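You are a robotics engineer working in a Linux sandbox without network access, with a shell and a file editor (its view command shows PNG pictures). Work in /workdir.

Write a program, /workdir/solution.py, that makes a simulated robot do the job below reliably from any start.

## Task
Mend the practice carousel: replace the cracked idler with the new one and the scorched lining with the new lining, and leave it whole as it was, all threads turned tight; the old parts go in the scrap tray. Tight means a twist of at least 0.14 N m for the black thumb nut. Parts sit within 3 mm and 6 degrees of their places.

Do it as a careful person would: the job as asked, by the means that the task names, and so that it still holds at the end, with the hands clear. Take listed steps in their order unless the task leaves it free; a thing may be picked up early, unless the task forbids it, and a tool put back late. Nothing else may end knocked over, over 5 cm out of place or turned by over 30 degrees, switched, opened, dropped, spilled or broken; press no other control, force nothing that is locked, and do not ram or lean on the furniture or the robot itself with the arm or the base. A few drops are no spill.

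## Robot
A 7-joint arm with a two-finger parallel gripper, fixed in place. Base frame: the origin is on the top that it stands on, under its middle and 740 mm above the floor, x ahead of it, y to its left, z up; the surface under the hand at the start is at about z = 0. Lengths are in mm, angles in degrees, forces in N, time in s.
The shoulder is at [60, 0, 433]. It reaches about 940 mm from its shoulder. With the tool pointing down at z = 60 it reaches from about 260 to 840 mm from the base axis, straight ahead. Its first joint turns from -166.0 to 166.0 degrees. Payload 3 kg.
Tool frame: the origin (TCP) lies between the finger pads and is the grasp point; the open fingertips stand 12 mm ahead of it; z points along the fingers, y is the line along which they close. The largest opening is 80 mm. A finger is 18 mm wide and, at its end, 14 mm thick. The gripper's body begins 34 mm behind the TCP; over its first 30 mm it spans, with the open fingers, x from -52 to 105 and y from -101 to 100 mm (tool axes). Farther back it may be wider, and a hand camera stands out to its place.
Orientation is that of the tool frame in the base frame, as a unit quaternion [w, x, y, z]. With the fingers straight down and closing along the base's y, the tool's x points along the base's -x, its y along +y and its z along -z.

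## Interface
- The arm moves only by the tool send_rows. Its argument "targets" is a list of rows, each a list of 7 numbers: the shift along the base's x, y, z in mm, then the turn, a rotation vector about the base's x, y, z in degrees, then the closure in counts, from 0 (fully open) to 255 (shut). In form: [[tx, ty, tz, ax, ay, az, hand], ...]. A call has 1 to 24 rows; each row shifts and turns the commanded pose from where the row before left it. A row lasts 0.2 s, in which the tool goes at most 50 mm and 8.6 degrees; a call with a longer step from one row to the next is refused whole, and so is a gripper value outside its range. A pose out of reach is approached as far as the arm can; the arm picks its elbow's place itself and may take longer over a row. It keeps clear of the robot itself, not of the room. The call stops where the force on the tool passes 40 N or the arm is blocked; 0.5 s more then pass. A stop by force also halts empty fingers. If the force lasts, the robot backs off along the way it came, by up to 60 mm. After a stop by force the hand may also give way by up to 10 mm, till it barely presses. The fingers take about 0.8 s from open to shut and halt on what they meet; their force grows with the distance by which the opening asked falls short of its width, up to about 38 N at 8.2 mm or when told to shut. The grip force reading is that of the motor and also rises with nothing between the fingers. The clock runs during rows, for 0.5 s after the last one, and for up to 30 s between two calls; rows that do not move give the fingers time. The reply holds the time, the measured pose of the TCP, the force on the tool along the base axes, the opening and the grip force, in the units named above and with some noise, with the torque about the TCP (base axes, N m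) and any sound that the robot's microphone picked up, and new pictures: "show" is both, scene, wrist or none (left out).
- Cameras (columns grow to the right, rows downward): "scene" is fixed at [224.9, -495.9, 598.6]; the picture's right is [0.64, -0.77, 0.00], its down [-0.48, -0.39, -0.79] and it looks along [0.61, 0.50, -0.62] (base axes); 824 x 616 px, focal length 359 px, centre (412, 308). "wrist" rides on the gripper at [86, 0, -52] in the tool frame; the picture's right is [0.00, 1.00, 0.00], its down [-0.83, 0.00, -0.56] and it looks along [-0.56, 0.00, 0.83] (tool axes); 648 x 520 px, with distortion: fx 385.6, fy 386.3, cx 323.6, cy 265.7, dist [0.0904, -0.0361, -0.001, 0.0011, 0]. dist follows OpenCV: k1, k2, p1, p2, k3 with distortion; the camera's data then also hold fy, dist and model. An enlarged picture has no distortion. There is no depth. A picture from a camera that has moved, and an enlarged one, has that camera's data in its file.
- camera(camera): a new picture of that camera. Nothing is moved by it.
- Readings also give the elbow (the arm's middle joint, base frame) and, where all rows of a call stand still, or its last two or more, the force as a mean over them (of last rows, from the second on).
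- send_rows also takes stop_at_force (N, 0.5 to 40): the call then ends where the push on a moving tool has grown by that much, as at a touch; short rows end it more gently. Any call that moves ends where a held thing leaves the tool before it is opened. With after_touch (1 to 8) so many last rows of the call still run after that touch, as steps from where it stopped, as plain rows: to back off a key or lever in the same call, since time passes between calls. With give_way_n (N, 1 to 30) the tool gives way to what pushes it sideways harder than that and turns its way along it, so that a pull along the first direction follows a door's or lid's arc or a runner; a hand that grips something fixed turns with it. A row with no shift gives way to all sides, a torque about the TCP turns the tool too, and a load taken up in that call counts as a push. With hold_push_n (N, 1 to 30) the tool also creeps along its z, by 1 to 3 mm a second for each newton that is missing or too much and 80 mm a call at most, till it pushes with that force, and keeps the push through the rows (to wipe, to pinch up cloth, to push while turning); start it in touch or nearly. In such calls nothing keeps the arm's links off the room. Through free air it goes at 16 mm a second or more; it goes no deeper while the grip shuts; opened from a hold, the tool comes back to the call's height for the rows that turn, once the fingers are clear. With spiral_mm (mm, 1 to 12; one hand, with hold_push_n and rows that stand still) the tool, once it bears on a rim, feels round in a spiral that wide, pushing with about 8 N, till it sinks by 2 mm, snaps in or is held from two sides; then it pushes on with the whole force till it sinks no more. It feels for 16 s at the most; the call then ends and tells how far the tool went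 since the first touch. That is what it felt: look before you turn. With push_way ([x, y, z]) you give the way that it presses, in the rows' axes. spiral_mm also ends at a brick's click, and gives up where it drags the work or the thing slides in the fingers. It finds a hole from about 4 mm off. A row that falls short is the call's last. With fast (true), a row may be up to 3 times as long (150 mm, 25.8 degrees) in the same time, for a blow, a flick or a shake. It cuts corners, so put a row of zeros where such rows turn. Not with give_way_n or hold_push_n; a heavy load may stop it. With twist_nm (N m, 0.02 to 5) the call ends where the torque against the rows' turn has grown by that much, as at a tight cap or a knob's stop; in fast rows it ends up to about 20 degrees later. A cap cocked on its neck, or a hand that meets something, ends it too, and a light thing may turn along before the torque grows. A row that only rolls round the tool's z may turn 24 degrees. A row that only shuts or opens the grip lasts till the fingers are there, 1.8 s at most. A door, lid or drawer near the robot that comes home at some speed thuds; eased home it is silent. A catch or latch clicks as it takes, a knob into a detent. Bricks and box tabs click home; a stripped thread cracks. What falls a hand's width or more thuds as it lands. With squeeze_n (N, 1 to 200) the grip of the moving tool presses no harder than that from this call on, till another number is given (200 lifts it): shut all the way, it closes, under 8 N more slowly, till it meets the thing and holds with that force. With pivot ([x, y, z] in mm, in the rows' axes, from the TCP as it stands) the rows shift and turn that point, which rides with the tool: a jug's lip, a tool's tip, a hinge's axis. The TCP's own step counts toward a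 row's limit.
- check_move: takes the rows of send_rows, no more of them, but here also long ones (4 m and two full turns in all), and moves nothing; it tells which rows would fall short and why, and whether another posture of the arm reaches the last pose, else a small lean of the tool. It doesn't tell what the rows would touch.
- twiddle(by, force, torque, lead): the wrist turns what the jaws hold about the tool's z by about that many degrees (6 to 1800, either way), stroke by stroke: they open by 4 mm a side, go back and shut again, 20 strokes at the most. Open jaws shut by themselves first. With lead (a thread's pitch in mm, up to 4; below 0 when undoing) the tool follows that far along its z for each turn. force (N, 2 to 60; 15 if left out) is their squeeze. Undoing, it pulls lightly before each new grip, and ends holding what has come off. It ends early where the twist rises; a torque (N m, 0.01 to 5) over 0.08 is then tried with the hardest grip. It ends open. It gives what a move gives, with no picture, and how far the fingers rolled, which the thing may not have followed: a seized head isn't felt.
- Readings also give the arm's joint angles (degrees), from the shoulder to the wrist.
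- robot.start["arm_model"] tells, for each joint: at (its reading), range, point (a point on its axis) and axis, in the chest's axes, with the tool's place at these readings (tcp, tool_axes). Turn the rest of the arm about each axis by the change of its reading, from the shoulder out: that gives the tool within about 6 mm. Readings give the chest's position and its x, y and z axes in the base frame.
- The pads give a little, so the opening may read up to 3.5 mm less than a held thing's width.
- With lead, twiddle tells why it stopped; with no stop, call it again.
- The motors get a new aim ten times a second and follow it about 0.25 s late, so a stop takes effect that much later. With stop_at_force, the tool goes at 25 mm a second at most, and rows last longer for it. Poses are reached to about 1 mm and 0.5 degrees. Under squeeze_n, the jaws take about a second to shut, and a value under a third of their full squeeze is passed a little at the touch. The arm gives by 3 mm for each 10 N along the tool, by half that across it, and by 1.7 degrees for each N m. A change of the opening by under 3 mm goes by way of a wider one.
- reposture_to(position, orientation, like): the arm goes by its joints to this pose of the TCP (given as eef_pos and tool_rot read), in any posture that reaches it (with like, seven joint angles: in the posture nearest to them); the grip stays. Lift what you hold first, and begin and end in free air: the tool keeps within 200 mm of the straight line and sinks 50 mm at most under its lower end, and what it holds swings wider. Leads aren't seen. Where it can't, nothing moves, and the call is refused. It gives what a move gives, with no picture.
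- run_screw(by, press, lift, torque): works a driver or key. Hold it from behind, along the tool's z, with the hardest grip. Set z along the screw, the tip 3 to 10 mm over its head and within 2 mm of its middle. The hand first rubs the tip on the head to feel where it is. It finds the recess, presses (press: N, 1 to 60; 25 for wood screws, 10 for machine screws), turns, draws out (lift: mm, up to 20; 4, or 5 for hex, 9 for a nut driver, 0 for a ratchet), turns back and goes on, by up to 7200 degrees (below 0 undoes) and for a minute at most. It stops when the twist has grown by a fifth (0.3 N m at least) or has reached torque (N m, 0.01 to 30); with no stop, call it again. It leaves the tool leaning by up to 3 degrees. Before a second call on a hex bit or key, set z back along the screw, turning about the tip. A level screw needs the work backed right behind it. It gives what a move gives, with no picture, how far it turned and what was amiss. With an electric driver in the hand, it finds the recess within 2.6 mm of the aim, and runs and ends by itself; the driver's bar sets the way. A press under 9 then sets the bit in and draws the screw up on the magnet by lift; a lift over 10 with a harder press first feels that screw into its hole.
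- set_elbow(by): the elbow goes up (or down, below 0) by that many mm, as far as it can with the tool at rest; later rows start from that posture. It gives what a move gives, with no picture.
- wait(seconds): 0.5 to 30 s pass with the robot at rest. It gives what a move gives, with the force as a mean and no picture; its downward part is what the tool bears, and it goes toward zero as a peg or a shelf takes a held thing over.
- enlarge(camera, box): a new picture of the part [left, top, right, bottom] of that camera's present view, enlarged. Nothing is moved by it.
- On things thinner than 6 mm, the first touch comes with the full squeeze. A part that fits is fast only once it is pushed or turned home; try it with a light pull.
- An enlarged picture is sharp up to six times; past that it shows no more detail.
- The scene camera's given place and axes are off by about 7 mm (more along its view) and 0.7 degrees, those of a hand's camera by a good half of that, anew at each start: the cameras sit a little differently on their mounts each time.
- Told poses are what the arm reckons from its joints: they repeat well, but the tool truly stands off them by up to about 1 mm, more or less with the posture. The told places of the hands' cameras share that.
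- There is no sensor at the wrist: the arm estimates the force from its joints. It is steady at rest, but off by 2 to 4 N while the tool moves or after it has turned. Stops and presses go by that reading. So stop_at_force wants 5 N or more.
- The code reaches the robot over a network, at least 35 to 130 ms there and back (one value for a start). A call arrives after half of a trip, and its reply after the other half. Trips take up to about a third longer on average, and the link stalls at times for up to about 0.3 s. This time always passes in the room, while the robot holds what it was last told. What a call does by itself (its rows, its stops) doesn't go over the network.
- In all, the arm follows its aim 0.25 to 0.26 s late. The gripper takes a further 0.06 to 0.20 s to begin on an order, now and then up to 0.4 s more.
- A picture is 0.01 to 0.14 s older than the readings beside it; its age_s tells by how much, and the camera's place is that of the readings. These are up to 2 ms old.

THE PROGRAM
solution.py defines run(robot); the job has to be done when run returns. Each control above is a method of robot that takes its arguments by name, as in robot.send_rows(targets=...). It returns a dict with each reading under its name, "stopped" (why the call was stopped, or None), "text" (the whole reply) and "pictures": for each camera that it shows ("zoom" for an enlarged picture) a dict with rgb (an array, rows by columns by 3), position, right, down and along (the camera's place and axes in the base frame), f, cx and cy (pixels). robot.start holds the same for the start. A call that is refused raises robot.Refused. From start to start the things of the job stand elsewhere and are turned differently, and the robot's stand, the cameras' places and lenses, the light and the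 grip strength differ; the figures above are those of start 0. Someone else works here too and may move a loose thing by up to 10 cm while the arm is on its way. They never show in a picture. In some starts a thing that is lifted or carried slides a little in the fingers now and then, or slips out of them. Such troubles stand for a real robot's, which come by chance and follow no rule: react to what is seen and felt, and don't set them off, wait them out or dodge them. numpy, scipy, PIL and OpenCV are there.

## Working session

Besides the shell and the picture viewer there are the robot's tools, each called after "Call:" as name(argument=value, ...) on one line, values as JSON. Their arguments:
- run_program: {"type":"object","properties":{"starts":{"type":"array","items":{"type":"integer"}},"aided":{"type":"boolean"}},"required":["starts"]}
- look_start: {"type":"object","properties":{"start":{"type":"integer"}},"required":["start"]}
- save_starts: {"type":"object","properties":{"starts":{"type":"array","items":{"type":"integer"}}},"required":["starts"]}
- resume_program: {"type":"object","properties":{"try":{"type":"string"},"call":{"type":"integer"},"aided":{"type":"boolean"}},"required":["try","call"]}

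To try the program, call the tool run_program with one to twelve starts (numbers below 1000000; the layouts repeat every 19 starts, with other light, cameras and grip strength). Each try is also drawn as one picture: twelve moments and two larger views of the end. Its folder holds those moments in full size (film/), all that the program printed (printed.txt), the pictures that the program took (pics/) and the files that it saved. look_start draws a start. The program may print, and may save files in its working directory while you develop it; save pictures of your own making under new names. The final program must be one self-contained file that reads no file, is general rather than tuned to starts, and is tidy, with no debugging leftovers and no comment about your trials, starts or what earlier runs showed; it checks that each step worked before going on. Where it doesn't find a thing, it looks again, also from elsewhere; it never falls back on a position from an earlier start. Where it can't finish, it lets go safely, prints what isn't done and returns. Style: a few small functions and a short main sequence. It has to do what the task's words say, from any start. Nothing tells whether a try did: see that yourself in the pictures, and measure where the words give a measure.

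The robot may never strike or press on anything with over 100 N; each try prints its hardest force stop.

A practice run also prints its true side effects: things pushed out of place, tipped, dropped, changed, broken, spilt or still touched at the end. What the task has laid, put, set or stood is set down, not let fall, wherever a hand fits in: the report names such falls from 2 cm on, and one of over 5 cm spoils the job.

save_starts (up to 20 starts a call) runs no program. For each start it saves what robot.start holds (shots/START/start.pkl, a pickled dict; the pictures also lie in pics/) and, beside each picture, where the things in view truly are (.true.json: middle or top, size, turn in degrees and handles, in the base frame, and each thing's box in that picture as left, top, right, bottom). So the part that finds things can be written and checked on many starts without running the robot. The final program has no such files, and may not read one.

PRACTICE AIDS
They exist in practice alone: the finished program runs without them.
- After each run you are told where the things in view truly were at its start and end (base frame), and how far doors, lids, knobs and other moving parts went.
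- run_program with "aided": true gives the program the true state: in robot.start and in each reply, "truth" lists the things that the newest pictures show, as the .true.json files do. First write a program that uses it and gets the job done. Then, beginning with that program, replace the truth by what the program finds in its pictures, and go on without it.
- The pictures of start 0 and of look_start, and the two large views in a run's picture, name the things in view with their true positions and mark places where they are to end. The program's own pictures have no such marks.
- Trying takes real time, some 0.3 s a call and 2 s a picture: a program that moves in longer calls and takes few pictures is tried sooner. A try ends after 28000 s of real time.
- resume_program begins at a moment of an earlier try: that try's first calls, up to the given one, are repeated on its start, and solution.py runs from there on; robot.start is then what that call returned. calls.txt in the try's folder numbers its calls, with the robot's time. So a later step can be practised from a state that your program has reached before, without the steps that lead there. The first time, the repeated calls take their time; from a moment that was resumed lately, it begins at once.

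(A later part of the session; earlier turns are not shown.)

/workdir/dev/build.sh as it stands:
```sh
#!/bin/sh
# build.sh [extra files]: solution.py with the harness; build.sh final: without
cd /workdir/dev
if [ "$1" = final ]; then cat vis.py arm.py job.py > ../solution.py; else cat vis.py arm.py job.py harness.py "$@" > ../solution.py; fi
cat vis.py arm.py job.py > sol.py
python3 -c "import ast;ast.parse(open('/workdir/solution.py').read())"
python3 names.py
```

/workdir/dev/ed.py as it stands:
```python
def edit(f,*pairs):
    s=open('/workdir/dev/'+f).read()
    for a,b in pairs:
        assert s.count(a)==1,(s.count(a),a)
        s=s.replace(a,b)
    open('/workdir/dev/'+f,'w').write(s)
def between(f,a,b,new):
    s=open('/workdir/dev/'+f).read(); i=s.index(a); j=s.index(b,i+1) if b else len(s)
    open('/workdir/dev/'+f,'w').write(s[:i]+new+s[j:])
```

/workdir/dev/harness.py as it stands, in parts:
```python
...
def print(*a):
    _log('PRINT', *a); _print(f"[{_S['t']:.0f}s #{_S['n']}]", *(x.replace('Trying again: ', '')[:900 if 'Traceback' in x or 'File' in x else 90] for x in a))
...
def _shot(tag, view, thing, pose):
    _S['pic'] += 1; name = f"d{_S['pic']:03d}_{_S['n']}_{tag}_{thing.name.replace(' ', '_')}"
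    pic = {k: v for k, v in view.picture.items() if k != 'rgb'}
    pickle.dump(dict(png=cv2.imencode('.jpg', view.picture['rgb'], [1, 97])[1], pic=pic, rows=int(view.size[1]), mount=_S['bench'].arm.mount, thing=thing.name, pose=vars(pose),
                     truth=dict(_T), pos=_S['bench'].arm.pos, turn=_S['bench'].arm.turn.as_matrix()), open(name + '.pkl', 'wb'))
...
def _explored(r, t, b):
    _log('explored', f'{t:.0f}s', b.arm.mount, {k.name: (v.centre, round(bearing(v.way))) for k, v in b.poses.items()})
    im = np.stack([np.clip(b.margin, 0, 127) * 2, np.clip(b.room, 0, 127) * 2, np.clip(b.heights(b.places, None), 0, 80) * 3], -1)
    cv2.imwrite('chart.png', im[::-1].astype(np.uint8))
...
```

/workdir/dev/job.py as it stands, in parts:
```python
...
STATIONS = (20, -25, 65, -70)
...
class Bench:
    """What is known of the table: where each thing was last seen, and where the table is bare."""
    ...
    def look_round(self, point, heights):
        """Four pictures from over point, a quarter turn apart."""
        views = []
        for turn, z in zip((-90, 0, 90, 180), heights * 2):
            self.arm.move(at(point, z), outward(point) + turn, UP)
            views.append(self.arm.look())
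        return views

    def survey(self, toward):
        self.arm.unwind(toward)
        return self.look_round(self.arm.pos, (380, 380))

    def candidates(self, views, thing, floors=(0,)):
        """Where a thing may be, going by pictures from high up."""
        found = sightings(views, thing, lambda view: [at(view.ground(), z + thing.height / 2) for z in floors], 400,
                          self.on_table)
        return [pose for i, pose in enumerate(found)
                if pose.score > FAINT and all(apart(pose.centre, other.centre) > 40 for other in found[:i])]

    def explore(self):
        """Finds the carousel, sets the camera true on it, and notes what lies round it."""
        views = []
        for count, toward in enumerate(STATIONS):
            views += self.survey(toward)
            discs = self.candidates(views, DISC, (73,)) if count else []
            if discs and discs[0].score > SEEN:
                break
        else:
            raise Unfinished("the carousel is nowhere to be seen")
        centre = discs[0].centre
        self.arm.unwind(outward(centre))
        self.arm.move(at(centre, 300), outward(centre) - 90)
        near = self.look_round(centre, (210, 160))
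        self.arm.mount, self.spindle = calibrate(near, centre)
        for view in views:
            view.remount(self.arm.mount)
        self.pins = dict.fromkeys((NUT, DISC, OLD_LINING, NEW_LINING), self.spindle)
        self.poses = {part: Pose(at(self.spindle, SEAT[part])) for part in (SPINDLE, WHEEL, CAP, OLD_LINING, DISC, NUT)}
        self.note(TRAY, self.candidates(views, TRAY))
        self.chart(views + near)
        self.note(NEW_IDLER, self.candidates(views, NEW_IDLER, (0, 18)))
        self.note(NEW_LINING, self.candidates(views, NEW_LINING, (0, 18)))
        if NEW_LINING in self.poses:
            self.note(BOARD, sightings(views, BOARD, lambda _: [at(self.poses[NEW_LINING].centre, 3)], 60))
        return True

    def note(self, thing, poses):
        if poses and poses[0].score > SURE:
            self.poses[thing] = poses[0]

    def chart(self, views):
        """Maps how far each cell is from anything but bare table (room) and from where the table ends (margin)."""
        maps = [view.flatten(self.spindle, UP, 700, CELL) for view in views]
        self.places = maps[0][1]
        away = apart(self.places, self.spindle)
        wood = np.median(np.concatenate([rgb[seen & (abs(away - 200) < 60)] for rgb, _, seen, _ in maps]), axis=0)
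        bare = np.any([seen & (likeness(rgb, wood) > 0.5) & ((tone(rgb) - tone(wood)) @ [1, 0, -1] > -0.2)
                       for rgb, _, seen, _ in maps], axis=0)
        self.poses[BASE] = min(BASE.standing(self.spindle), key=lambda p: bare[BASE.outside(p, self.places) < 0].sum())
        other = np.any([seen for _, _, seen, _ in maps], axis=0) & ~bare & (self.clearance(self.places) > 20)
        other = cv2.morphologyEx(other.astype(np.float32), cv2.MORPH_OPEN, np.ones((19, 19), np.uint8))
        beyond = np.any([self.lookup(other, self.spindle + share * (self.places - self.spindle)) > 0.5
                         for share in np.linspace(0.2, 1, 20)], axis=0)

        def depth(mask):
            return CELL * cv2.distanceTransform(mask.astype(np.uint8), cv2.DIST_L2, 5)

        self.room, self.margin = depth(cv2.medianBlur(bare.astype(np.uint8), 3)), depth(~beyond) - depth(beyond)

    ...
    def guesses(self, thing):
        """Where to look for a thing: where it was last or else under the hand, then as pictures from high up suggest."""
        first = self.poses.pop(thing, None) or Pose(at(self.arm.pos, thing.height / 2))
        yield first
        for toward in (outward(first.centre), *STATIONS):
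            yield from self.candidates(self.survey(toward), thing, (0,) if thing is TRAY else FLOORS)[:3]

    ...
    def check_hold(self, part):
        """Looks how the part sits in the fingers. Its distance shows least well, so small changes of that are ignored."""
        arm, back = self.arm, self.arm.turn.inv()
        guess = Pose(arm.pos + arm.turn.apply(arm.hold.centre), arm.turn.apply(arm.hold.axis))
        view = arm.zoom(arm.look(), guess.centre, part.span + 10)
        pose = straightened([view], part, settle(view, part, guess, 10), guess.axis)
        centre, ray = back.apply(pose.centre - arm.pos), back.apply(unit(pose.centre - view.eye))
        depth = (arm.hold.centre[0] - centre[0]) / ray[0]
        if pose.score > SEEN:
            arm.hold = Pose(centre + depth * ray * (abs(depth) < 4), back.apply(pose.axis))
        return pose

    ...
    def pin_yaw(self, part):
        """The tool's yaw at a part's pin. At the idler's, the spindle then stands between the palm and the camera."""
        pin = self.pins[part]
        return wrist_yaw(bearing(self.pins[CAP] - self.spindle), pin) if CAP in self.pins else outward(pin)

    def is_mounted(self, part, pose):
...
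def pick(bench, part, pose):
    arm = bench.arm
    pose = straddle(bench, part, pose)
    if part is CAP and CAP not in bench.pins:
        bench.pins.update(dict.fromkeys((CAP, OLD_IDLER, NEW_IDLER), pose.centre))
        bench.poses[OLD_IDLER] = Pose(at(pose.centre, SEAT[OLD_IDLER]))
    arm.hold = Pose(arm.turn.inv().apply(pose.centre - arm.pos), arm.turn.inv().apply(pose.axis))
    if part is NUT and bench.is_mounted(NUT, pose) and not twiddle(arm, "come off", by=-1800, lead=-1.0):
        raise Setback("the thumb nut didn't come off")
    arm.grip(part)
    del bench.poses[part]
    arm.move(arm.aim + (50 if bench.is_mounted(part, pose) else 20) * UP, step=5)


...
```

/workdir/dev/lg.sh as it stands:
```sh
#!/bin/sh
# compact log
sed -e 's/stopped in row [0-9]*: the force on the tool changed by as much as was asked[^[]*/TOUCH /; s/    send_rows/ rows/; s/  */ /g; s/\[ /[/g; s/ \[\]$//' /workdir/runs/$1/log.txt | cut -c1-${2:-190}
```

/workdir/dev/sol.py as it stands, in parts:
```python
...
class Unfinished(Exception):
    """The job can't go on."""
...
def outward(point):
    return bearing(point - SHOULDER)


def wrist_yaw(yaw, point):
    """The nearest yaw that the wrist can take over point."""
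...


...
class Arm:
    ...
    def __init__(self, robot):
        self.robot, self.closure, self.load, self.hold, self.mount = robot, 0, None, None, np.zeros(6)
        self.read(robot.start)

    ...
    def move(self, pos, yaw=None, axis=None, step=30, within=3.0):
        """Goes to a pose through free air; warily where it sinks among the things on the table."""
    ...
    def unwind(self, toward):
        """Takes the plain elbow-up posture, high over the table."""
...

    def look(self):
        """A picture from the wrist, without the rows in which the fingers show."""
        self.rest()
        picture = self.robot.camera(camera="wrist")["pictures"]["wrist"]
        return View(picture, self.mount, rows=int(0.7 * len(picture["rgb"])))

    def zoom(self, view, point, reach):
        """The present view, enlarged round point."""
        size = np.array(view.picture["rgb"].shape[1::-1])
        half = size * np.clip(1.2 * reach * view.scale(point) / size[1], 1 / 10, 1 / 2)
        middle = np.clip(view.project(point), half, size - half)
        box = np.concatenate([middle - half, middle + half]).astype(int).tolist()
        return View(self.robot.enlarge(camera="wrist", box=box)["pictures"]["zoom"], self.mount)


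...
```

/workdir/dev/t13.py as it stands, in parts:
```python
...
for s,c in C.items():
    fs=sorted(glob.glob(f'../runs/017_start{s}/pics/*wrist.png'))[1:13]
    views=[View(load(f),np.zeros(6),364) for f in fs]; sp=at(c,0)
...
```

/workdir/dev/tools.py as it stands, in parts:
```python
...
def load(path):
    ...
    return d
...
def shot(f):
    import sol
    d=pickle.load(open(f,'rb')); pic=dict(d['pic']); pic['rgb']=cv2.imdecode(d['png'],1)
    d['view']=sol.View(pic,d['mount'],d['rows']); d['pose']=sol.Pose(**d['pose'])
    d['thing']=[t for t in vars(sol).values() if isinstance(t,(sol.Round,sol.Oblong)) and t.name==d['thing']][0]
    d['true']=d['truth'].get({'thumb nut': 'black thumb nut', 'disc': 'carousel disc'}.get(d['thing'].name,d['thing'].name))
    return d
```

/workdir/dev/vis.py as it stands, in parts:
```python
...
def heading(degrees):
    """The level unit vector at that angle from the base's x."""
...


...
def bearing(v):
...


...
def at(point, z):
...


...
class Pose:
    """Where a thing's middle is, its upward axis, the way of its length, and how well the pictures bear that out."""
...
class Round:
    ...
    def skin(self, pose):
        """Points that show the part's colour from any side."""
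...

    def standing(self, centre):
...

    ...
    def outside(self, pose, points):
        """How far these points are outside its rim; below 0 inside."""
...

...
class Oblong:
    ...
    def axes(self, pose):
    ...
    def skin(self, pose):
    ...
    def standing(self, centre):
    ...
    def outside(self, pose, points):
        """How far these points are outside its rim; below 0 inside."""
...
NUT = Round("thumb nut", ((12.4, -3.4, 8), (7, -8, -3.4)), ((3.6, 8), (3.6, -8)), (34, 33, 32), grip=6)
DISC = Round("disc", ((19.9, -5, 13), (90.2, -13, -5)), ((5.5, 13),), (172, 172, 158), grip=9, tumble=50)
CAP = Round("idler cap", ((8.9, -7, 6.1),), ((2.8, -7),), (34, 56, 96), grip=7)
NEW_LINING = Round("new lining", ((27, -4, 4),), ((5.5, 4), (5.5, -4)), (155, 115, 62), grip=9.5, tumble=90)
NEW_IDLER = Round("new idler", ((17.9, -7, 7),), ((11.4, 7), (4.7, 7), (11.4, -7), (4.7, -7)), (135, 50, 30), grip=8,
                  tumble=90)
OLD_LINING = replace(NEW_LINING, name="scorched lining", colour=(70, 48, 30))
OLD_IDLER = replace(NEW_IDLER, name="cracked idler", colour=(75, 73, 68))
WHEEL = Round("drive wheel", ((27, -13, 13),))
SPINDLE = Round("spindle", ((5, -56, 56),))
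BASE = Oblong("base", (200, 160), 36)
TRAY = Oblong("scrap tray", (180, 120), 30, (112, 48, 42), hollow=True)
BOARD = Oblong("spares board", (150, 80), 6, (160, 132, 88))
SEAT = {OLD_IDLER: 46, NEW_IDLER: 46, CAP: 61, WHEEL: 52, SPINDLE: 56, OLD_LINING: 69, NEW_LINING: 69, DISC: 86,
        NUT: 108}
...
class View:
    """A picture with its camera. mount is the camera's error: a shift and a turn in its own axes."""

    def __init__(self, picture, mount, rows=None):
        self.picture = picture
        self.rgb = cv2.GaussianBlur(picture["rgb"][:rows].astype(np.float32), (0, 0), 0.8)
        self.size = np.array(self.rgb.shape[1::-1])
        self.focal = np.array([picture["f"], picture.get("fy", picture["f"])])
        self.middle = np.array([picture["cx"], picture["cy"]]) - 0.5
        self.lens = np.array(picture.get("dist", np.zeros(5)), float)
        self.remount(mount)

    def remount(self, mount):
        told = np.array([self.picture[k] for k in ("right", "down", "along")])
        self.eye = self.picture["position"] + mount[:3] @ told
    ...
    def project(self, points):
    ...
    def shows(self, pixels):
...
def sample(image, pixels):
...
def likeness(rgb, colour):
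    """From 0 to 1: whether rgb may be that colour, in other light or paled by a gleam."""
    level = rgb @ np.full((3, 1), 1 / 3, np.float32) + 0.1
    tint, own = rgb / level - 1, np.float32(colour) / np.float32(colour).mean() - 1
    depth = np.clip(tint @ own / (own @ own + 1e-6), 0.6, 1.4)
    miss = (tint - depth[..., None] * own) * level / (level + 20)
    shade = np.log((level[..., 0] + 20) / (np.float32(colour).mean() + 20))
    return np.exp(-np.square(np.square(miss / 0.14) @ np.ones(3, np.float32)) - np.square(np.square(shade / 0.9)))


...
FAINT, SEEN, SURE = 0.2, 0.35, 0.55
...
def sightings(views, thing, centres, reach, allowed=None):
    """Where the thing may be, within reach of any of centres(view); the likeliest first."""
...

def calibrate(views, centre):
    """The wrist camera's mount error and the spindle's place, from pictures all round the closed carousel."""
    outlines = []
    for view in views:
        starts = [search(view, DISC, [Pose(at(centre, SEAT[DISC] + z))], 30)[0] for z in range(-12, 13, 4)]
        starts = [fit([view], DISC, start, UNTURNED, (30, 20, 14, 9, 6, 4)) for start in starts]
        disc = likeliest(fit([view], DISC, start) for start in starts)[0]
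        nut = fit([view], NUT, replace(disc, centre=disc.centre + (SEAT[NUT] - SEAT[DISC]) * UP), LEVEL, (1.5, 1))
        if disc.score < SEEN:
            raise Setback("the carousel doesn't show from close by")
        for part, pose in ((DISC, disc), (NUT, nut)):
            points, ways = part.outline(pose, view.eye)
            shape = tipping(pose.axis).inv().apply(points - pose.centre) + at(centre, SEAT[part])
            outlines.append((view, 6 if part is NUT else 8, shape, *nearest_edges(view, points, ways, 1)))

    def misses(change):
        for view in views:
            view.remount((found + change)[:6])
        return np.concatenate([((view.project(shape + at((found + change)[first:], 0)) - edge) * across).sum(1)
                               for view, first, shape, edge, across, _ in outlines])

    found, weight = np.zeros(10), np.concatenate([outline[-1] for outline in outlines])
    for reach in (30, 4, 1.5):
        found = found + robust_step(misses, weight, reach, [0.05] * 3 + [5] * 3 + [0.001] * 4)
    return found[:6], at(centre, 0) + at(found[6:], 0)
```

View /workdir/v/a.png

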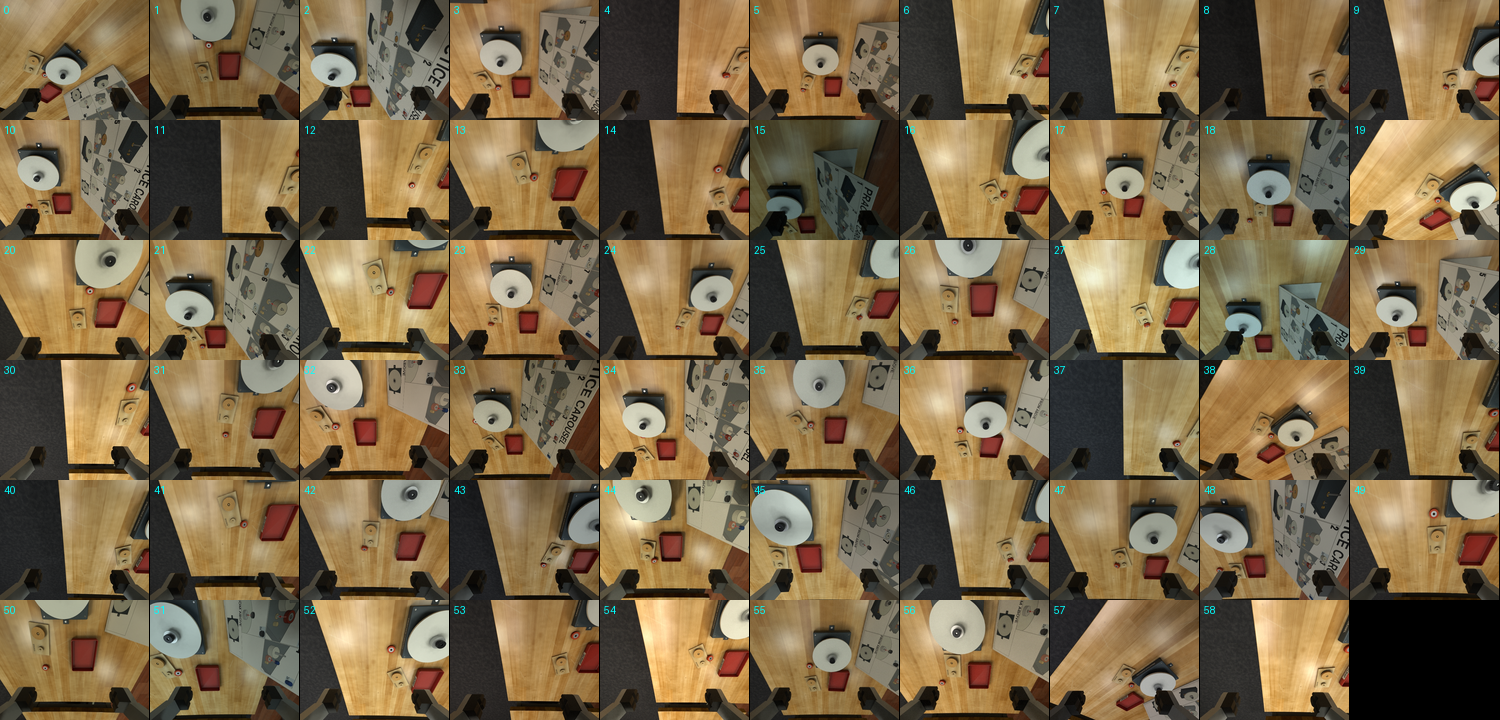

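```bash
cd /workdir/dev && python3 - <<'E'
from ed import *
edit('vis.py',('''    """A picture with its camera. mount is the camera's error: a shift and a turn in its own axes."""

    def __init__(self, picture, mount, rows=None):
        self.picture = picture
        self.rgb = cv2.GaussianBlur(picture["rgb"][:rows].astype(np.float32), (0, 0), 0.8)
''','''    """A picture with its camera. mount is the camera's error, as a shift and a turn; gain evens out the light."""

    def __init__(self, picture, mount, rows=None, gain=1):
        self.picture = picture
        self.rgb = cv2.GaussianBlur(np.float32(picture["rgb"][:rows] * gain), (0, 0), 0.8)
'''),
('''    """From 0 to 1: whether rgb may be that colour, in other light or paled by a gleam."""
''','''    """From 0 to 1: whether rgb may be that colour, in the shade or paled by a gleam. None stands for any colour."""
    if colour is None:
        return np.ones_like(rgb[..., 0])
'''),
('''def calibrate(''','''def white_balance(views, disc):
    """The gain that gives the disc its own colour in these pictures."""
    spots = [(view, view.project(DISC.skin(disc))) for view in views]
    return DISC.colour / np.median(np.concatenate([sample(view.rgb, p)[view.shows(p)] for view, p in spots]), axis=0)


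def calibrate('''))
edit('arm.py',("""        self.robot, self.closure, self.load, self.hold, self.mount = robot, 0, None, None, np.zeros(6)
""","""        self.robot, self.closure, self.load, self.hold = robot, 0, None, None
        self.mount, self.gain = np.zeros(6), np.ones(3)
"""),
("""View(picture, self.mount, rows=int(0.7 * len(picture["rgb"])))""","""View(picture, self.mount, int(0.7 * len(picture["rgb"])), self.gain)"""),
("""["zoom"], self.mount)""","""["zoom"], self.mount, gain=self.gain)"""))
between('job.py','    def explore(','    def note(','''    def find_disc(self):
        """Looks over the table till the disc shows by its outline; gives its pose and the pictures."""
        views = self.survey(STATIONS[0])
        for toward in STATIONS[1:]:
            views += self.survey(toward)
            for disc in self.candidates(views, replace(DISC, colour=None, tumble=0), (73,)):
                if disc.score > SEEN:
                    return disc, views
        raise Unfinished("the carousel is nowhere to be seen")

    def explore(self):
        """Finds the carousel, sets the camera true on it, and notes what lies round it."""
        arm, (disc, views) = self.arm, self.find_disc()
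        arm.gain = arm.gain * white_balance(views, disc)
        arm.unwind(outward(disc.centre))
        arm.move(at(disc.centre, 300), outward(disc.centre) - 90)
        near = self.look_round(disc.centre, (210, 160))
        arm.mount, self.spindle = calibrate(near, disc.centre)
        views = [View(view.picture, arm.mount, len(view.rgb), arm.gain) for view in views]
        self.pins = dict.fromkeys((NUT, DISC, OLD_LINING, NEW_LINING), self.spindle)
        for part in (SPINDLE, WHEEL, CAP, OLD_LINING, DISC, NUT):
            self.poses[part] = Pose(at(self.spindle, SEAT[part]))
        self.note(TRAY, self.candidates(views, TRAY))
        self.chart(views + near)
        self.note(NEW_IDLER, self.candidates(views, NEW_IDLER, (0, 18)))
        self.note(NEW_LINING, self.candidates(views, NEW_LINING, (0, 18)))
        if NEW_LINING in self.poses:
            self.note(BOARD, sightings(views, BOARD, lambda _: [at(self.poses[NEW_LINING].centre, 3)], 60))
        return True

''')
edit('job.py',('''        """Where to look for a thing: where it was last or else under the hand, then as pictures from high up suggest."""''',
'''        """Where to look for a thing: where it was last or else under the hand, then as a survey suggests."""'''))
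edit('harness.py',("mount=_S['bench'].arm.mount,","mount=_S['bench'].arm.mount, gain=_S['bench'].arm.gain,"),("b.arm.mount, {k.name: (v.centre, round(bearing(v.way))) for k, v in b.poses.items()})","b.arm.mount, np.round(b.arm.gain,2).tolist(), b.spindle, [(k.name, v.centre.round().tolist(), round(bearing(v.way)), round(float(v.score),2)) for k, v in list(b.poses.items())[6:]])"))
edit('tools.py',("d['mount'],d['rows'])","d['mount'],d['rows'],d.get('gain',1))"))
E
./build.sh
cat > t14.py <<'E'
from tools import *
from sol import *
from multiprocessing import Pool
def go(r):
    cv2.setNumThreads(1)
    fs=sorted(glob.glob(f'{r}/pics/*wrist.png'))[1:9]
    views=[View(load(f),np.zeros(6),364) for f in fs]
    c=Bench(None).candidates(views, replace(DISC, colour=None, tumble=0), (73,))
    return r[-11:],[(p.centre.round().tolist(),round(float(p.score),2)) for p in c[:3]],(DISC.colour/white_balance(views,c[0])).round()
with Pool(4) as p:
    for x in p.map(go,sorted(glob.glob('../runs/018_*'))+[f'../runs/017_start{s}' for s in (2,4,7,8,11)]): print(*x)
E
nproc; python3 t14.py
```

```text
unused: [] long: [735] lines 979
2
/018_start0 [([621.0, -152.0, 84.0], 0.81), ([627.0, -112.0, 88.0], 0.47), ([587.0, -289.0, 90.0], 0.25)] [164. 170. 158.]
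/018_start1 [([392.0, 127.0, 89.0], 0.82), ([661.0, 74.0, 88.0], 0.24)] [139. 144. 130.]
018_start12 [([400.0, 182.0, 82.0], 0.78)] [190. 190. 164.]
018_start13 [([449.0, 181.0, 80.0], 0.81), ([584.0, 59.0, 91.0], 0.36)] [165. 165. 148.]
018_start14 [([499.0, 177.0, 84.0], 0.77), ([751.0, 543.0, 113.0], 0.23)] [182. 178. 160.]
018_start15 [([448.0, 334.0, 89.0], 0.74), ([694.0, 248.0, 94.0], 0.29), ([495.0, 190.0, 102.0], 0.23)] [77. 94. 91.]
018_start16 [([438.0, 278.0, 81.0], 0.77), ([621.0, 151.0, 88.0], 0.31), ([618.0, 52.0, 88.0], 0.27)] [170. 174. 156.]
018_start17 [([545.0, 280.0, 86.0], 0.79), ([746.0, 176.0, 89.0], 0.25), ([547.0, 182.0, 77.0], 0.2)] [157. 156. 132.]
018_start18 [([455.0, 281.0, 89.0], 0.76), ([460.0, 147.0, 98.0], 0.32), ([608.0, 236.0, 91.0], 0.28)] [152. 170. 168.]
/018_start3 [([348.0, 228.0, 89.0], 0.83), ([530.0, 110.0, 90.0], 0.31), ([543.0, 13.0, 87.0], 0.24)] [171. 167. 151.]
/018_start5 [([498.0, 282.0, 85.0], 0.78), ([514.0, 174.0, 88.0], 0.28), ([659.0, 206.0, 88.0], 0.28)] [164. 154. 132.]
/018_start9 [([551.0, 284.0, 84.0], 0.79), ([688.0, 168.0, 85.0], 0.26), ([517.0, 184.0, 89.0], 0.24)] [173. 176. 164.]
/017_start2 [([499.0, 177.0, 82.0], 0.81), ([666.0, 111.0, 88.0], 0.35)] [188. 198. 189.]
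/017_start4 [([450.0, 328.0, 85.0], 0.74), ([592.0, 191.0, 92.0], 0.35), ([888.0, -211.0, 98.0], 0.22)] [162. 154. 140.]
/017_start7 [([403.0, 282.0, 92.0], 0.79), ([576.0, 174.0, 91.0], 0.35), ([957.0, -102.0, 94.0], 0.23)] [165. 175. 165.]
/017_start8 [([449.0, 284.0, 82.0], 0.79), ([465.0, 149.0, 91.0], 0.35), ([678.0, 175.0, 89.0], 0.27)] [151. 150. 137.]
017_start11 [([408.0, 278.0, 87.0], 0.81), ([582.0, 198.0, 91.0], 0.29), ([577.0, 295.0, 85.0], 0.25)] [151. 156. 143.]
```

Call:
run_program(starts=[15], aided=true)

```text
start 15: the program ran to its end; ended at 988 s after 436 calls; force stops 0; side effects: none; picture: runs/021_start15/film.png
truly, at the start (base frame, mm): new idler middle [593.0, 276.0, 7.0], turned 139.0 degrees; new lining middle [735.0, 240.0, 22.0], turned 21.0 degrees; carousel disc middle [450.0, 330.0, 86.0], turned 0.0 degrees; black thumb nut middle [450.0, 330.0, 108.0], turned 0.0 degrees; scrap tray top [720.0, 410.0, 4.0], turned 0.0 degrees; leaflet middle [373.0, 603.0, 133.0], turned 4.0 degrees
truly, at the end (base frame, mm): carousel disc middle [450.0, 330.0, 86.0], turned -42.0 degrees; black thumb nut middle [450.0, 330.0, 108.0], turned 133.0 degrees; cracked idler middle [746.0, 402.0, 11.0], turned 31.0 degrees; scorched lining middle [692.0, 410.0, 8.0], turned 3.0 degrees; scrap tray top [720.0, 410.0, 4.0], turned 0.0 degrees; leaflet middle [373.0, 603.0, 133.0], turned 4.0 degrees; scrap tray middle [720.0, 410.0, 15.0], turned 0.0 degrees; spares board middle [771.0, 253.0, 13.0], turned 21.0 degrees
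[983s #435] The carousel is mended.
```

```bash
cd /workdir/dev && python3 - <<'E'
from ed import *
edit('job.py',("if disc.score > SEEN:","if disc.score > SURE:"),
("""        self.poses[BASE] = min(BASE.standing(self.spindle), key=lambda p: bare[BASE.outside(p, self.places) < 0].sum())
""","""        bases = [Pose(self.spindle, way=heading(outward(self.spindle) + turn)) for turn in range(-90, 90, 3)]
        self.poses[BASE] = min(bases, key=lambda base: bare[BASE.outside(base, self.places) < 0].sum())
"""),
('''        """The tool's yaw at a part's pin. At the idler's, the spindle then stands between the palm and the camera."""
        pin = self.pins[part]
        return wrist_yaw(bearing(self.pins[CAP] - self.spindle), pin) if CAP in self.pins else outward(pin)
''','''        """The tool's yaw at a part's pin: the fingers close across the base, clear of the other pin."""
        return wrist_yaw(bearing(self.poses[BASE].way), self.pins[part])
'''),
("""        bench.poses[OLD_IDLER] = Pose(at(pose.centre, SEAT[OLD_IDLER]))
""","""        bench.poses[OLD_IDLER] = Pose(at(pose.centre, SEAT[OLD_IDLER]))
        bench.poses[BASE].way = heading(bearing(pose.centre - bench.spindle))
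"""),
('''        """Looks how the part sits in the fingers. Its distance shows least well, so small changes of that are ignored."""''',
'''        """Looks how the part sits in the fingers. Its distance shows poorly, so small changes of it are ignored."""'''))
E
./build.sh; ./lg.sh 021_start15 330 | grep -E "explored|held|MOUNT"
```

```text
unused: [] long: [] lines 980
 68.0 #46 explored 37s [1.6 -0.2 1.9 -0.0 -0.3 -0.2] [2.23, 1.82, 1.72] [449.0 330.6 0.0] [('scrap tray', [717.0, 408.0, 15.0], 0, 0.94), ('base', [449.0, 331.0, 0.0], 0, 0.0), ('new idler', [590.0, 277.0, 19.0], 2, 0.96), ('new lining', [741.0, 240.0, 6.0], 0, 0.87), ('spares board', [770.0, 255.0, 3.0], 21, 0.94)]
 293.3 #62 twiddle [450.2 330.0 125.3] w 22.7 F [0.6, 1.2, -2.6] it has come off its thread and is still held ['fingers rolled: -360.0']
 557.8 #239 held new idler was [-0.7 -0.0 8.1] now [-0.7 0.8 7.4] seen [-1.6 0.8 8.0] [495.3 331.5 140.3] tilt 0.2 sc 0.60 | err [0.3 0.5 -0.7] ttilt 0
 573.4 #249 MOUNT new idler [493.9 329.8 53.9] hold [-0.7 0.8 7.4]
 613.8 #278 held idler cap was [0.2 0.1 7.3] now [0.2 0.7 6.7] seen [0.4 0.7 6.5] [493.7 331.5 141.8] tilt 0.3 sc 0.35 | err [-1.3 0.5 0.8] ttilt 0
 631.2 #289 MOUNT idler cap [494.6 330.1 69.0] hold [0.2 0.7 6.7]
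 670.3 #320 held new lining was [-0.2 -0.3 9.1] now [-0.2 0.4 9.0] seen [-0.1 0.4 8.8] [450.0 330.5 138.8] tilt 0.2 sc 0.75 | err [-1.0 0.5 -0.2] ttilt 1
 687.5 #332 MOUNT new lining [449.1 329.9 77.9] hold [-0.2 0.4 9.0]
 727.7 #362 held disc was [0.6 0.0 8.2] now [0.6 0.8 7.7] seen [0.2 0.8 8.0] [448.8 332.0 140.0] tilt 0.4 sc 0.81 | err [-0.2 1.0 0.0] ttilt 0
 737.2 #366 MOUNT disc [449.5 330.1 93.9] hold [0.6 0.8 7.7]
 779.0 #400 held thumb nut was [-0.7 0.1 6.5] now [3.5 0.8 4.8] seen [3.5 0.8 4.8] [445.2 331.4 143.7] tilt 0.4 sc 0.39 | err [-4.8 0.4 1.7] ttilt 0
 790.3 #403 rows [448.3 330.1 120.5] w 22.7 F [1.1, 0.0, 0.6] stopped in row 10: it sank and bears again, or is held from two sides; the commanded pose is now the measured one
 791.8 #404 MOUNT thumb nut [448.3 330.1 120.4] hold [3.5 0.8 4.8]
```

Call:
run_program(starts=[0,1,3,5,9,12,13,14,16,17,18,27], aided=true)

```text
start 0: the program ran to its end; ended at 1420 s after 696 calls; force stops 0; side effects: spinner idler worn was dropped, not set down; picture: runs/022_start0/film.png
truly, at the start (base frame, mm): new idler middle [702.0, -283.0, 7.0], turned 14.0 degrees; new lining middle [587.0, -318.0, 22.0], turned -30.0 degrees; carousel disc middle [622.0, -155.0, 86.0], turned -45.0 degrees; black thumb nut middle [622.0, -155.0, 108.0], turned -45.0 degrees; scrap tray top [870.0, -290.0, 4.0], turned -45.0 degrees
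truly, at the end (base frame, mm): drive wheel middle [622.0, -156.0, 52.0], turned -45.0 degrees; new idler middle [702.0, -283.0, 7.0], turned 14.0 degrees; new lining middle [587.0, -318.0, 22.0], turned -30.0 degrees; carousel disc middle [403.0, -255.0, 13.0], turned -36.0 degrees; idler cap middle [486.0, 22.0, 7.0], turned 23.0 degrees; black thumb nut middle [426.0, -63.0, 8.0], turned 175.0 degrees; cracked idler middle [945.0, -310.0, 22.0], turned 36.0 degrees; scorched lining middle [834.0, -248.0, 8.0], turned -16.0 degrees; scrap tray top [867.0, -282.0, 4.0], turned -46.0 degrees; scrap tray middle [867.0, -282.0, 15.0], turned -46.0 degrees; spares board middle [620.0, -337.0, 13.0], turned -30.0 degrees; leaflet middle [841.0, 35.0, 133.0], turned -48.0 degrees
[530s #215] the arm didn't get to [ 899.0 -304.0   37.0]: out of reach.
[596s #249] the arm didn't get to [ 899.0 -305.0   38.0]: out of reach.
[665s #287] the arm didn't get to [ 899.0 -304.0   37.0]: out of reach.
[730s #319] the arm didn't get to [ 899.0 -305.0   37.0]: out of reach.
[796s #353] the arm didn't get to [ 899.0 -305.0   37.0]: out of reach.
[868s #393] the arm didn't get to [ 899.0 -304.0   37.0]: out of reach.
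[937s #432] the arm didn't get to [ 899.0 -305.0   36.0]: out of reach.
[1011s #474] the arm didn't get to [ 899.0 -303.0   37.0]: out of reach.
[1081s #514] the arm didn't get to [ 899.0 -304.0   37.0]: out of reach.
[1151s #555] the arm didn't get to [ 899.0 -304.0   36.0]: out of reach.
[1218s #590] the arm didn't get to [ 899.0 -304.0   37.0]: out of reach.
[1282s #623] the arm didn't get to [ 899.0 -303.0   38.0]: out of reach.
[1348s #658] the arm didn't get to [ 898.0 -304.0   37.0]: out of reach.
[1412s #692] the arm didn't get to [ 899.0 -304.0   37.0]: out of reach.
[1412s #692] Stopped, as it failed too often. Not done: scrap the cracked idler; fit the new idler; fit

start 1: the program ran to its end; ended at 841 s after 388 calls; force stops 0; side effects: none; picture: runs/022_start1/film.png
truly, at the start (base frame, mm): new idler middle [537.0, 106.0, 7.0], turned -77.0 degrees; new lining middle [684.0, 54.0, 22.0], turned 7.0 degrees; carousel disc middle [400.0, 130.0, 86.0], turned 0.0 degrees; black thumb nut middle [400.0, 130.0, 108.0], turned 0.0 degrees; scrap tray top [670.0, 210.0, 4.0], turned 0.0 degrees; leaflet middle [400.0, 403.0, 133.0], turned -5.0 degrees; scrap tray middle [670.0, 210.0, 15.0], turned 0.0 degrees
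truly, at the end (base frame, mm): drive wheel middle [400.0, 130.0, 52.0], turned 0.0 degrees; new idler middle [445.0, 130.0, 46.0], turned -79.0 degrees; new lining middle [645.0, 210.0, 8.0], turned 47.0 degrees; carousel disc middle [649.0, -137.0, 13.0], turned -13.0 degrees; idler cap middle [446.0, 130.0, 69.0], turned -157.0 degrees; black thumb nut middle [472.0, -79.0, 8.0], turned -179.0 degrees; cracked idler middle [698.0, 211.0, 11.0], turned 18.0 degrees; scorched lining middle [400.0, 130.0, 69.0], turned 0.0 degrees; scrap tray top [672.0, 211.0, 4.0], turned 0.0 degrees; leaflet middle [400.0, 403.0, 133.0], turned -5.0 degrees; scrap tray middle [672.0, 211.0, 15.0], turned 0.0 degrees; spares board middle [721.0, 58.0, 13.0], turned 7.0 degrees
[395s #118] the scorched lining is no longer where it was.
[660s #306] the idler cap has shifted in the fingers.
[672s #310] something is in the way of the idler cap.
[684s #315] something is in the way of the idler cap.
[695s #319] the arm didn't get to [380.0 -56.0  20.0]: stopped in row 2: the force on the tool changed
[705s #323] the arm didn't get to [380.0 -56.0  20.0]: stopped in row 2: the force on the tool changed
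[715s #327] the arm didn't get to [380.0 -56.0  20.0]: stopped in row 2: the force on the tool changed
[725s #331] the arm didn't get to [380.0 -56.0  20.0]: stopped in row 2: the force on the tool changed
[735s #335] the arm didn't get to [380.0 -56.0  20.0]: stopped in row 2: the force on the tool changed
[745s #339] the arm didn't get to [380.0 -56.0  20.0]: stopped in row 2: the force on the tool changed
[755s #343] the arm didn't get to [380.0 -56.0  20.0]: stopped in row 2: the force on the tool changed
[765s #347] the arm didn't get to [380.0 -56.0  20.0]: stopped in row 2: the force on the tool changed
[776s #351] the arm didn't get to [380.0 -56.0  20.0]: stopped in row 2: the force on the tool changed
[784s #354] the idler cap slipped out of the fingers.
[826s #384] the idler cap has shifted in the fingers.
[826s #384] Stopped, as it failed too often. Not done: fit the idler cap; fit the new lining; fit the

start 3: the program ran to its end; ended at 1063 s after 504 calls; force stops 1, the hardest at 40 N; side effects: none; picture: runs/022_start3/film.png
truly, at the start (base frame, mm): new idler middle [619.0, 153.0, 12.0], turned 72.0 degrees; new lining middle [524.0, 74.0, 22.0], turned 16.0 degrees; carousel disc middle [350.0, 230.0, 86.0], turned 0.0 degrees; black thumb nut middle [350.0, 230.0, 108.0], turned 0.0 degrees; scrap tray top [620.0, 310.0, 4.0], turned 0.0 degrees; leaflet middle [380.0, 504.0, 133.0], turned 4.0 degrees
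truly, at the end (base frame, mm): carousel disc middle [350.0, 230.0, 86.0], turned -2.0 degrees; black thumb nut middle [350.0, 230.0, 108.0], turned 164.0 degrees; cracked idler middle [644.0, 310.0, 11.0], turned 28.0 degrees; scorched lining middle [591.0, 311.0, 8.0], turned 38.0 degrees; scrap tray top [620.0, 310.0, 4.0], turned 0.0 degrees; leaflet middle [380.0, 504.0, 133.0], turned 4.0 degrees; spares board middle [561.0, 85.0, 13.0], turned 16.0 degrees; scrap tray middle [620.0, 310.0, 15.0], turned 0.0 degrees
[1059s #503] The carousel is mended.

start 5: the program ran to its end; ended at 999 s after 467 calls; force stops 0; side effects: none; picture: runs/022_start5/film.png
truly, at the start (base frame, mm): new idler middle [805.0, 141.0, 7.0], turned -107.0 degrees; new lining middle [683.0, 194.0, 22.0], turned -18.0 degrees; carousel disc middle [500.0, 280.0, 86.0], turned 0.0 degrees; black thumb nut middle [500.0, 280.0, 108.0], turned 0.0 degrees; scrap tray top [770.0, 360.0, 4.0], turned 0.0 degrees
truly, at the end (base frame, mm): carousel disc middle [500.0, 280.0, 86.0], turned -82.0 degrees; black thumb nut middle [500.0, 280.0, 108.0], turned -164.0 degrees; cracked idler middle [782.0, 350.0, 11.0], turned 30.0 degrees; scorched lining middle [727.0, 357.0, 8.0], turned 29.0 degrees; scrap tray top [771.0, 360.0, 4.0], turned 0.0 degrees; leaflet middle [549.0, 555.0, 133.0], turned 1.0 degrees; spares board middle [719.0, 182.0, 13.0], turned -18.0 degrees; scrap tray middle [771.0, 360.0, 15.0], turned 0.0 degrees
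[543s #235] the new idler slipped out of the fingers.
[995s #466] The carousel is mended.

start 9: the program ran to its end; ended at 1518 s after 744 calls; force stops 0; side effects: none; picture: runs/022_start9/film.png
truly, at the start (base frame, mm): new idler middle [800.0, 126.0, 14.0], turned -154.0 degrees; new lining middle [714.0, 146.0, 22.0], turned 17.0 degrees; carousel disc middle [550.0, 280.0, 86.0], turned 0.0 degrees; black thumb nut middle [550.0, 280.0, 108.0], turned 0.0 degrees; scrap tray top [820.0, 360.0, 4.0], turned 0.0 degrees
truly, at the end (base frame, mm): drive wheel middle [550.0, 280.0, 52.0], turned 1.0 degrees; new idler middle [800.0, 126.0, 14.0], turned -154.0 degrees; new lining middle [714.0, 146.0, 22.0], turned 17.0 degrees; carousel disc middle [546.0, 48.0, 13.0], turned 6.0 degrees; idler cap middle [330.0, 299.0, 7.0], turned 67.0 degrees; black thumb nut middle [355.0, 193.0, 8.0], turned -144.0 degrees; cracked idler middle [867.0, 375.0, 11.0], turned -152.0 degrees; scorched lining middle [782.0, 362.0, 8.0], turned 30.0 degrees; scrap tray top [815.0, 362.0, 4.0], turned 0.0 degrees; scrap tray middle [815.0, 362.0, 15.0], turned 0.0 degrees; spares board middle [751.0, 157.0, 13.0], turned 17.0 degrees; leaflet middle [559.0, 568.0, 133.0], turned 3.0 degrees
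[591s #246] the arm didn't get to [856.0 370.0  37.0]: out of reach.
[666s #290] the arm didn't get to [857.0 369.0  36.0]: out of reach.
[735s #325] the arm didn't get to [856.0 370.0  37.0]: out of reach.
[806s #364] the arm didn't get to [856.0 370.0  37.0]: out of reach.
[874s #398] the arm didn't get to [857.0 368.0  37.0]: out of reach.
[942s #434] the arm didn't get to [857.0 369.0  37.0]: out of reach.
[1014s #474] the arm didn't get to [857.0 369.0  37.0]: out of reach.
[1085s #514] the arm didn't get to [856.0 370.0  36.0]: out of reach.
[1159s #554] the arm didn't get to [857.0 370.0  37.0]: out of reach.
[1228s #589] the arm didn't get to [856.0 369.0  37.0]: out of reach.
[1299s #627] the arm didn't get to [857.0 369.0  37.0]: out of reach.
[1369s #664] the arm didn't get to [857.0 369.0  37.0]: out of reach.
[1438s #700] the arm didn't get to [857.0 369.0  37.0]: out of reach.
[1511s #741] the arm didn't get to [857.0 369.0  37.0]: out of reach.
[1511s #741] Stopped, as it failed too often. Not done: scrap the cracked idler; fit the new idler; fit

start 12: the program ran to its end; ended at 540 s after 268 calls; force stops 0; side effects: none; picture: runs/022_start12/film.png
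truly, at the start (base frame, mm): new idler middle [752.0, 50.0, 7.0], turned -115.0 degrees; new lining middle [556.0, 62.0, 22.0], turned -8.0 degrees; carousel disc middle [400.0, 180.0, 86.0], turned 0.0 degrees; black thumb nut middle [400.0, 180.0, 108.0], turned 0.0 degrees; scrap tray top [670.0, 260.0, 4.0], turned 0.0 degrees
truly, at the end (base frame, mm): drive wheel middle [400.0, 181.0, 52.0], turned 0.0 degrees; new idler middle [752.0, 50.0, 7.0], turned -115.0 degrees; new lining middle [556.0, 62.0, 22.0], turned -8.0 degrees; carousel disc middle [517.0, -111.0, 13.0], turned -12.0 degrees; idler cap middle [445.0, 180.0, 61.0], turned 0.0 degrees; black thumb nut middle [382.0, -51.0, 8.0], turned -174.0 degrees; cracked idler middle [445.0, 180.0, 46.0], turned 0.0 degrees; scorched lining middle [643.0, 260.0, 8.0], turned 41.0 degrees; scrap tray top [670.0, 260.0, 4.0], turned 0.0 degrees; scrap tray middle [670.0, 260.0, 15.0], turned 0.0 degrees; spares board middle [593.0, 56.0, 13.0], turned -8.0 degrees; leaflet middle [344.0, 447.0, 133.0], turned -1.0 degrees
[443s #153] the scorched lining is no longer where it was.
[451s #163] the scorched lining is no longer where it was.
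[458s #172] the scorched lining is no longer where it was.
[465s #181] the scorched lining is no longer where it was.
[473s #190] the scorched lining is no longer where it was.
[480s #199] the scorched lining is no longer where it was.
[488s #209] the scorched lining is no longer where it was.
[497s #219] the scorched lining is no longer where it was.
[504s #228] the scorched lining is no longer where it was.
[512s #237] the scorched lining is no longer where it was.
[519s #246] the scorched lining is no longer where it was.
[529s #257] the scorched lining is no longer where it was.
[537s #267] the scorched lining is no longer where it was.
[537s #267] Stopped, as it failed too often. Not done: scrap the scorched lining; take off the idler c

start 13: the program ran to its end; ended at 1109 s after 535 calls; force stops 0; side effects: none; picture: runs/022_start13/film.png
truly, at the start (base frame, mm): new idler middle [673.0, 100.0, 13.0], turned 117.0 degrees; new lining middle [603.0, 31.0, 22.0], turned 15.0 degrees; carousel disc middle [450.0, 180.0, 86.0], turned 0.0 degrees; black thumb nut middle [450.0, 180.0, 108.0], turned 0.0 degrees; scrap tray top [720.0, 260.0, 4.0], turned 0.0 degrees; spares board middle [640.0, 41.0, 13.0], turned 15.0 degrees; scrap tray middle [720.0, 260.0, 15.0], turned 0.0 degrees
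truly, at the end (base frame, mm): carousel disc middle [450.0, 180.0, 86.0], turned -3.0 degrees; black thumb nut middle [450.0, 180.0, 108.0], turned 165.0 degrees; cracked idler middle [746.0, 260.0, 11.0], turned 32.0 degrees; scorched lining middle [695.0, 260.0, 8.0], turned 41.0 degrees; scrap tray top [721.0, 260.0, 4.0], turned 0.0 degrees; leaflet middle [332.0, 443.0, 133.0], turned 8.0 degrees; spares board middle [640.0, 41.0, 13.0], turned 15.0 degrees; scrap tray middle [721.0, 260.0, 15.0], turned 0.0 degrees
[452s #159] the scorched lining is no longer where it was.
[470s #174] the scorched lining is no longer where it was.
[487s #189] the scorched lining is no longer where it was.
[630s #286] the new idler is no longer where it was.
[1105s #534] The carousel is mended.

start 14: the program ran to its end; ended at 982 s after 445 calls; force stops 0; side effects: none; picture: runs/022_start14/film.png
truly, at the start (base frame, mm): new idler middle [567.0, 47.0, 7.0], turned -53.0 degrees; new lining middle [728.0, 92.0, 22.0], turned 28.0 degrees; carousel disc middle [500.0, 180.0, 86.0], turned 0.0 degrees; black thumb nut middle [500.0, 180.0, 108.0], turned 0.0 degrees; scrap tray top [770.0, 260.0, 4.0], turned 0.0 degrees
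truly, at the end (base frame, mm): carousel disc middle [500.0, 180.0, 86.0], turned 2.0 degrees; black thumb nut middle [500.0, 180.0, 108.0], turned -165.0 degrees; cracked idler middle [797.0, 260.0, 11.0], turned 19.0 degrees; scorched lining middle [742.0, 259.0, 8.0], turned 43.0 degrees; scrap tray top [770.0, 260.0, 4.0], turned 0.0 degrees; leaflet middle [394.0, 417.0, 133.0], turned -6.0 degrees; spares board middle [761.0, 110.0, 13.0], turned 28.0 degrees; scrap tray middle [770.0, 260.0, 15.0], turned 0.0 degrees
[977s #444] The carousel is mended.

start 16: the program ran to its end; ended at 1024 s after 449 calls; force stops 0; side effects: none; picture: runs/022_start16/film.png
truly, at the start (base frame, mm): new idler middle [677.0, 222.0, 12.0], turned 101.0 degrees; new lining middle [641.0, 148.0, 22.0], turned 28.0 degrees; carousel disc middle [450.0, 280.0, 86.0], turned 0.0 degrees; black thumb nut middle [450.0, 280.0, 108.0], turned 0.0 degrees; scrap tray top [720.0, 360.0, 4.0], turned 0.0 degrees; spares board middle [675.0, 165.0, 13.0], turned 28.0 degrees
truly, at the end (base frame, mm): carousel disc middle [450.0, 280.0, 86.0], turned 0.0 degrees; black thumb nut middle [450.0, 280.0, 108.0], turned -177.0 degrees; cracked idler middle [739.0, 330.0, 11.0], turned 106.0 degrees; scorched lining middle [697.0, 361.0, 8.0], turned 40.0 degrees; scrap tray top [721.0, 360.0, 4.0], turned 0.0 degrees; leaflet middle [329.0, 557.0, 133.0], turned 5.0 degrees; spares board middle [674.0, 165.0, 13.0], turned 28.0 degrees; scrap tray middle [721.0, 360.0, 15.0], turned 0.0 degrees
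[1020s #448] The carousel is mended.

start 17: the program ran to its end; ended at 1071 s after 491 calls; force stops 0; side effects: none; picture: runs/022_start17/film.png
truly, at the start (base frame, mm): new idler middle [656.0, 156.0, 7.0], turned -67.0 degrees; new lining middle [783.0, 158.0, 22.0], turned 11.0 degrees; carousel disc middle [550.0, 280.0, 86.0], turned 0.0 degrees; black thumb nut middle [550.0, 280.0, 108.0], turned 0.0 degrees; scrap tray top [778.0, 335.0, 4.0], turned -4.0 degrees; leaflet middle [448.0, 522.0, 133.0], turned 1.0 degrees
truly, at the end (base frame, mm): carousel disc middle [550.0, 280.0, 86.0], turned 1.0 degrees; black thumb nut middle [550.0, 280.0, 108.0], turned -177.0 degrees; cracked idler middle [789.0, 323.0, 11.0], turned 29.0 degrees; scorched lining middle [732.0, 336.0, 8.0], turned 27.0 degrees; scrap tray top [778.0, 335.0, 4.0], turned -4.0 degrees; leaflet middle [448.0, 522.0, 133.0], turned 1.0 degrees; scrap tray middle [778.0, 335.0, 15.0], turned -4.0 degrees; spares board middle [820.0, 165.0, 13.0], turned 11.0 degrees
[820s #429] the thumb nut didn't go down its pin.
[1066s #490] The carousel is mended.

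start 18: the program ran to its end; ended at 993 s after 444 calls; force stops 0; side effects: none; picture: runs/022_start18/film.png
truly, at the start (base frame, mm): new idler middle [779.0, 139.0, 7.0], turned 50.0 degrees; new lining middle [622.0, 222.0, 22.0], turned -3.0 degrees; carousel disc middle [450.0, 280.0, 86.0], turned 0.0 degrees; black thumb nut middle [450.0, 280.0, 108.0], turned 0.0 degrees; scrap tray top [720.0, 360.0, 4.0], turned 0.0 degrees; leaflet middle [345.0, 515.0, 133.0], turned 0.0 degrees
truly, at the end (base frame, mm): carousel disc middle [450.0, 280.0, 86.0], turned 0.0 degrees; black thumb nut middle [450.0, 280.0, 108.0], turned -178.0 degrees; cracked idler middle [747.0, 349.0, 11.0], turned 31.0 degrees; scorched lining middle [693.0, 359.0, 8.0], turned 39.0 degrees; scrap tray top [720.0, 360.0, 4.0], turned 0.0 degrees; leaflet middle [345.0, 515.0, 133.0], turned 0.0 degrees; spares board middle [660.0, 220.0, 13.0], turned -3.0 degrees; scrap tray middle [720.0, 360.0, 15.0], turned 0.0 degrees
[988s #443] The carousel is mended.

start 27: the program ran to its end; ended at 945 s after 510 calls; force stops 0; side effects: none; picture: runs/022_start27/film.png
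truly, at the start (base frame, mm): new idler middle [811.0, 204.0, 14.0], turned -178.0 degrees; new lining middle [704.0, 155.0, 22.0], turned 25.0 degrees; carousel disc middle [450.0, 280.0, 86.0], turned 0.0 degrees; black thumb nut middle [450.0, 280.0, 108.0], turned 0.0 degrees; scrap tray top [720.0, 360.0, 4.0], turned 0.0 degrees; spares board middle [739.0, 171.0, 13.0], turned 25.0 degrees
truly, at the end (base frame, mm): drive wheel middle [450.0, 280.0, 52.0], turned 0.0 degrees; new idler middle [495.0, 280.0, 46.0], turned -19.0 degrees; new lining middle [704.0, 154.0, 22.0], turned 25.0 degrees; carousel disc middle [445.0, 50.0, 13.0], turned 8.0 degrees; idler cap middle [157.0, 370.0, 9.0], turned 152.0 degrees; black thumb nut middle [231.0, 277.0, 8.0], turned -117.0 degrees; cracked idler middle [739.0, 331.0, 11.0], turned 101.0 degrees; scorched lining middle [694.0, 362.0, 8.0], turned 40.0 degrees; scrap tray top [721.0, 360.0, 4.0], turned 0.0 degrees; leaflet middle [342.0, 577.0, 133.0], turned -20.0 degrees
[649s #305] the idler cap has shifted in the fingers.
[749s #366] the idler cap has shifted in the fingers.
[786s #387] something keeps the fingers from the idler cap.
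[800s #398] the idler cap is no longer where it was.
[816s #411] the idler cap is no longer where it was.
[831s #423] the idler cap is no longer where it was.
[848s #436] the idler cap is no longer where it was.
[863s #448] the idler cap is no longer where it was.
[880s #461] the idler cap is no longer where it was.
[896s #474] the idler cap is no longer where it was.
[911s #486] the idler cap is no longer where it was.
[925s #497] the idler cap is no longer where it was.
[939s #509] the idler cap is no longer where it was.
[939s #509] Stopped, as it failed too often. Not done: fit the idler cap; fit the new lining; fit the
```

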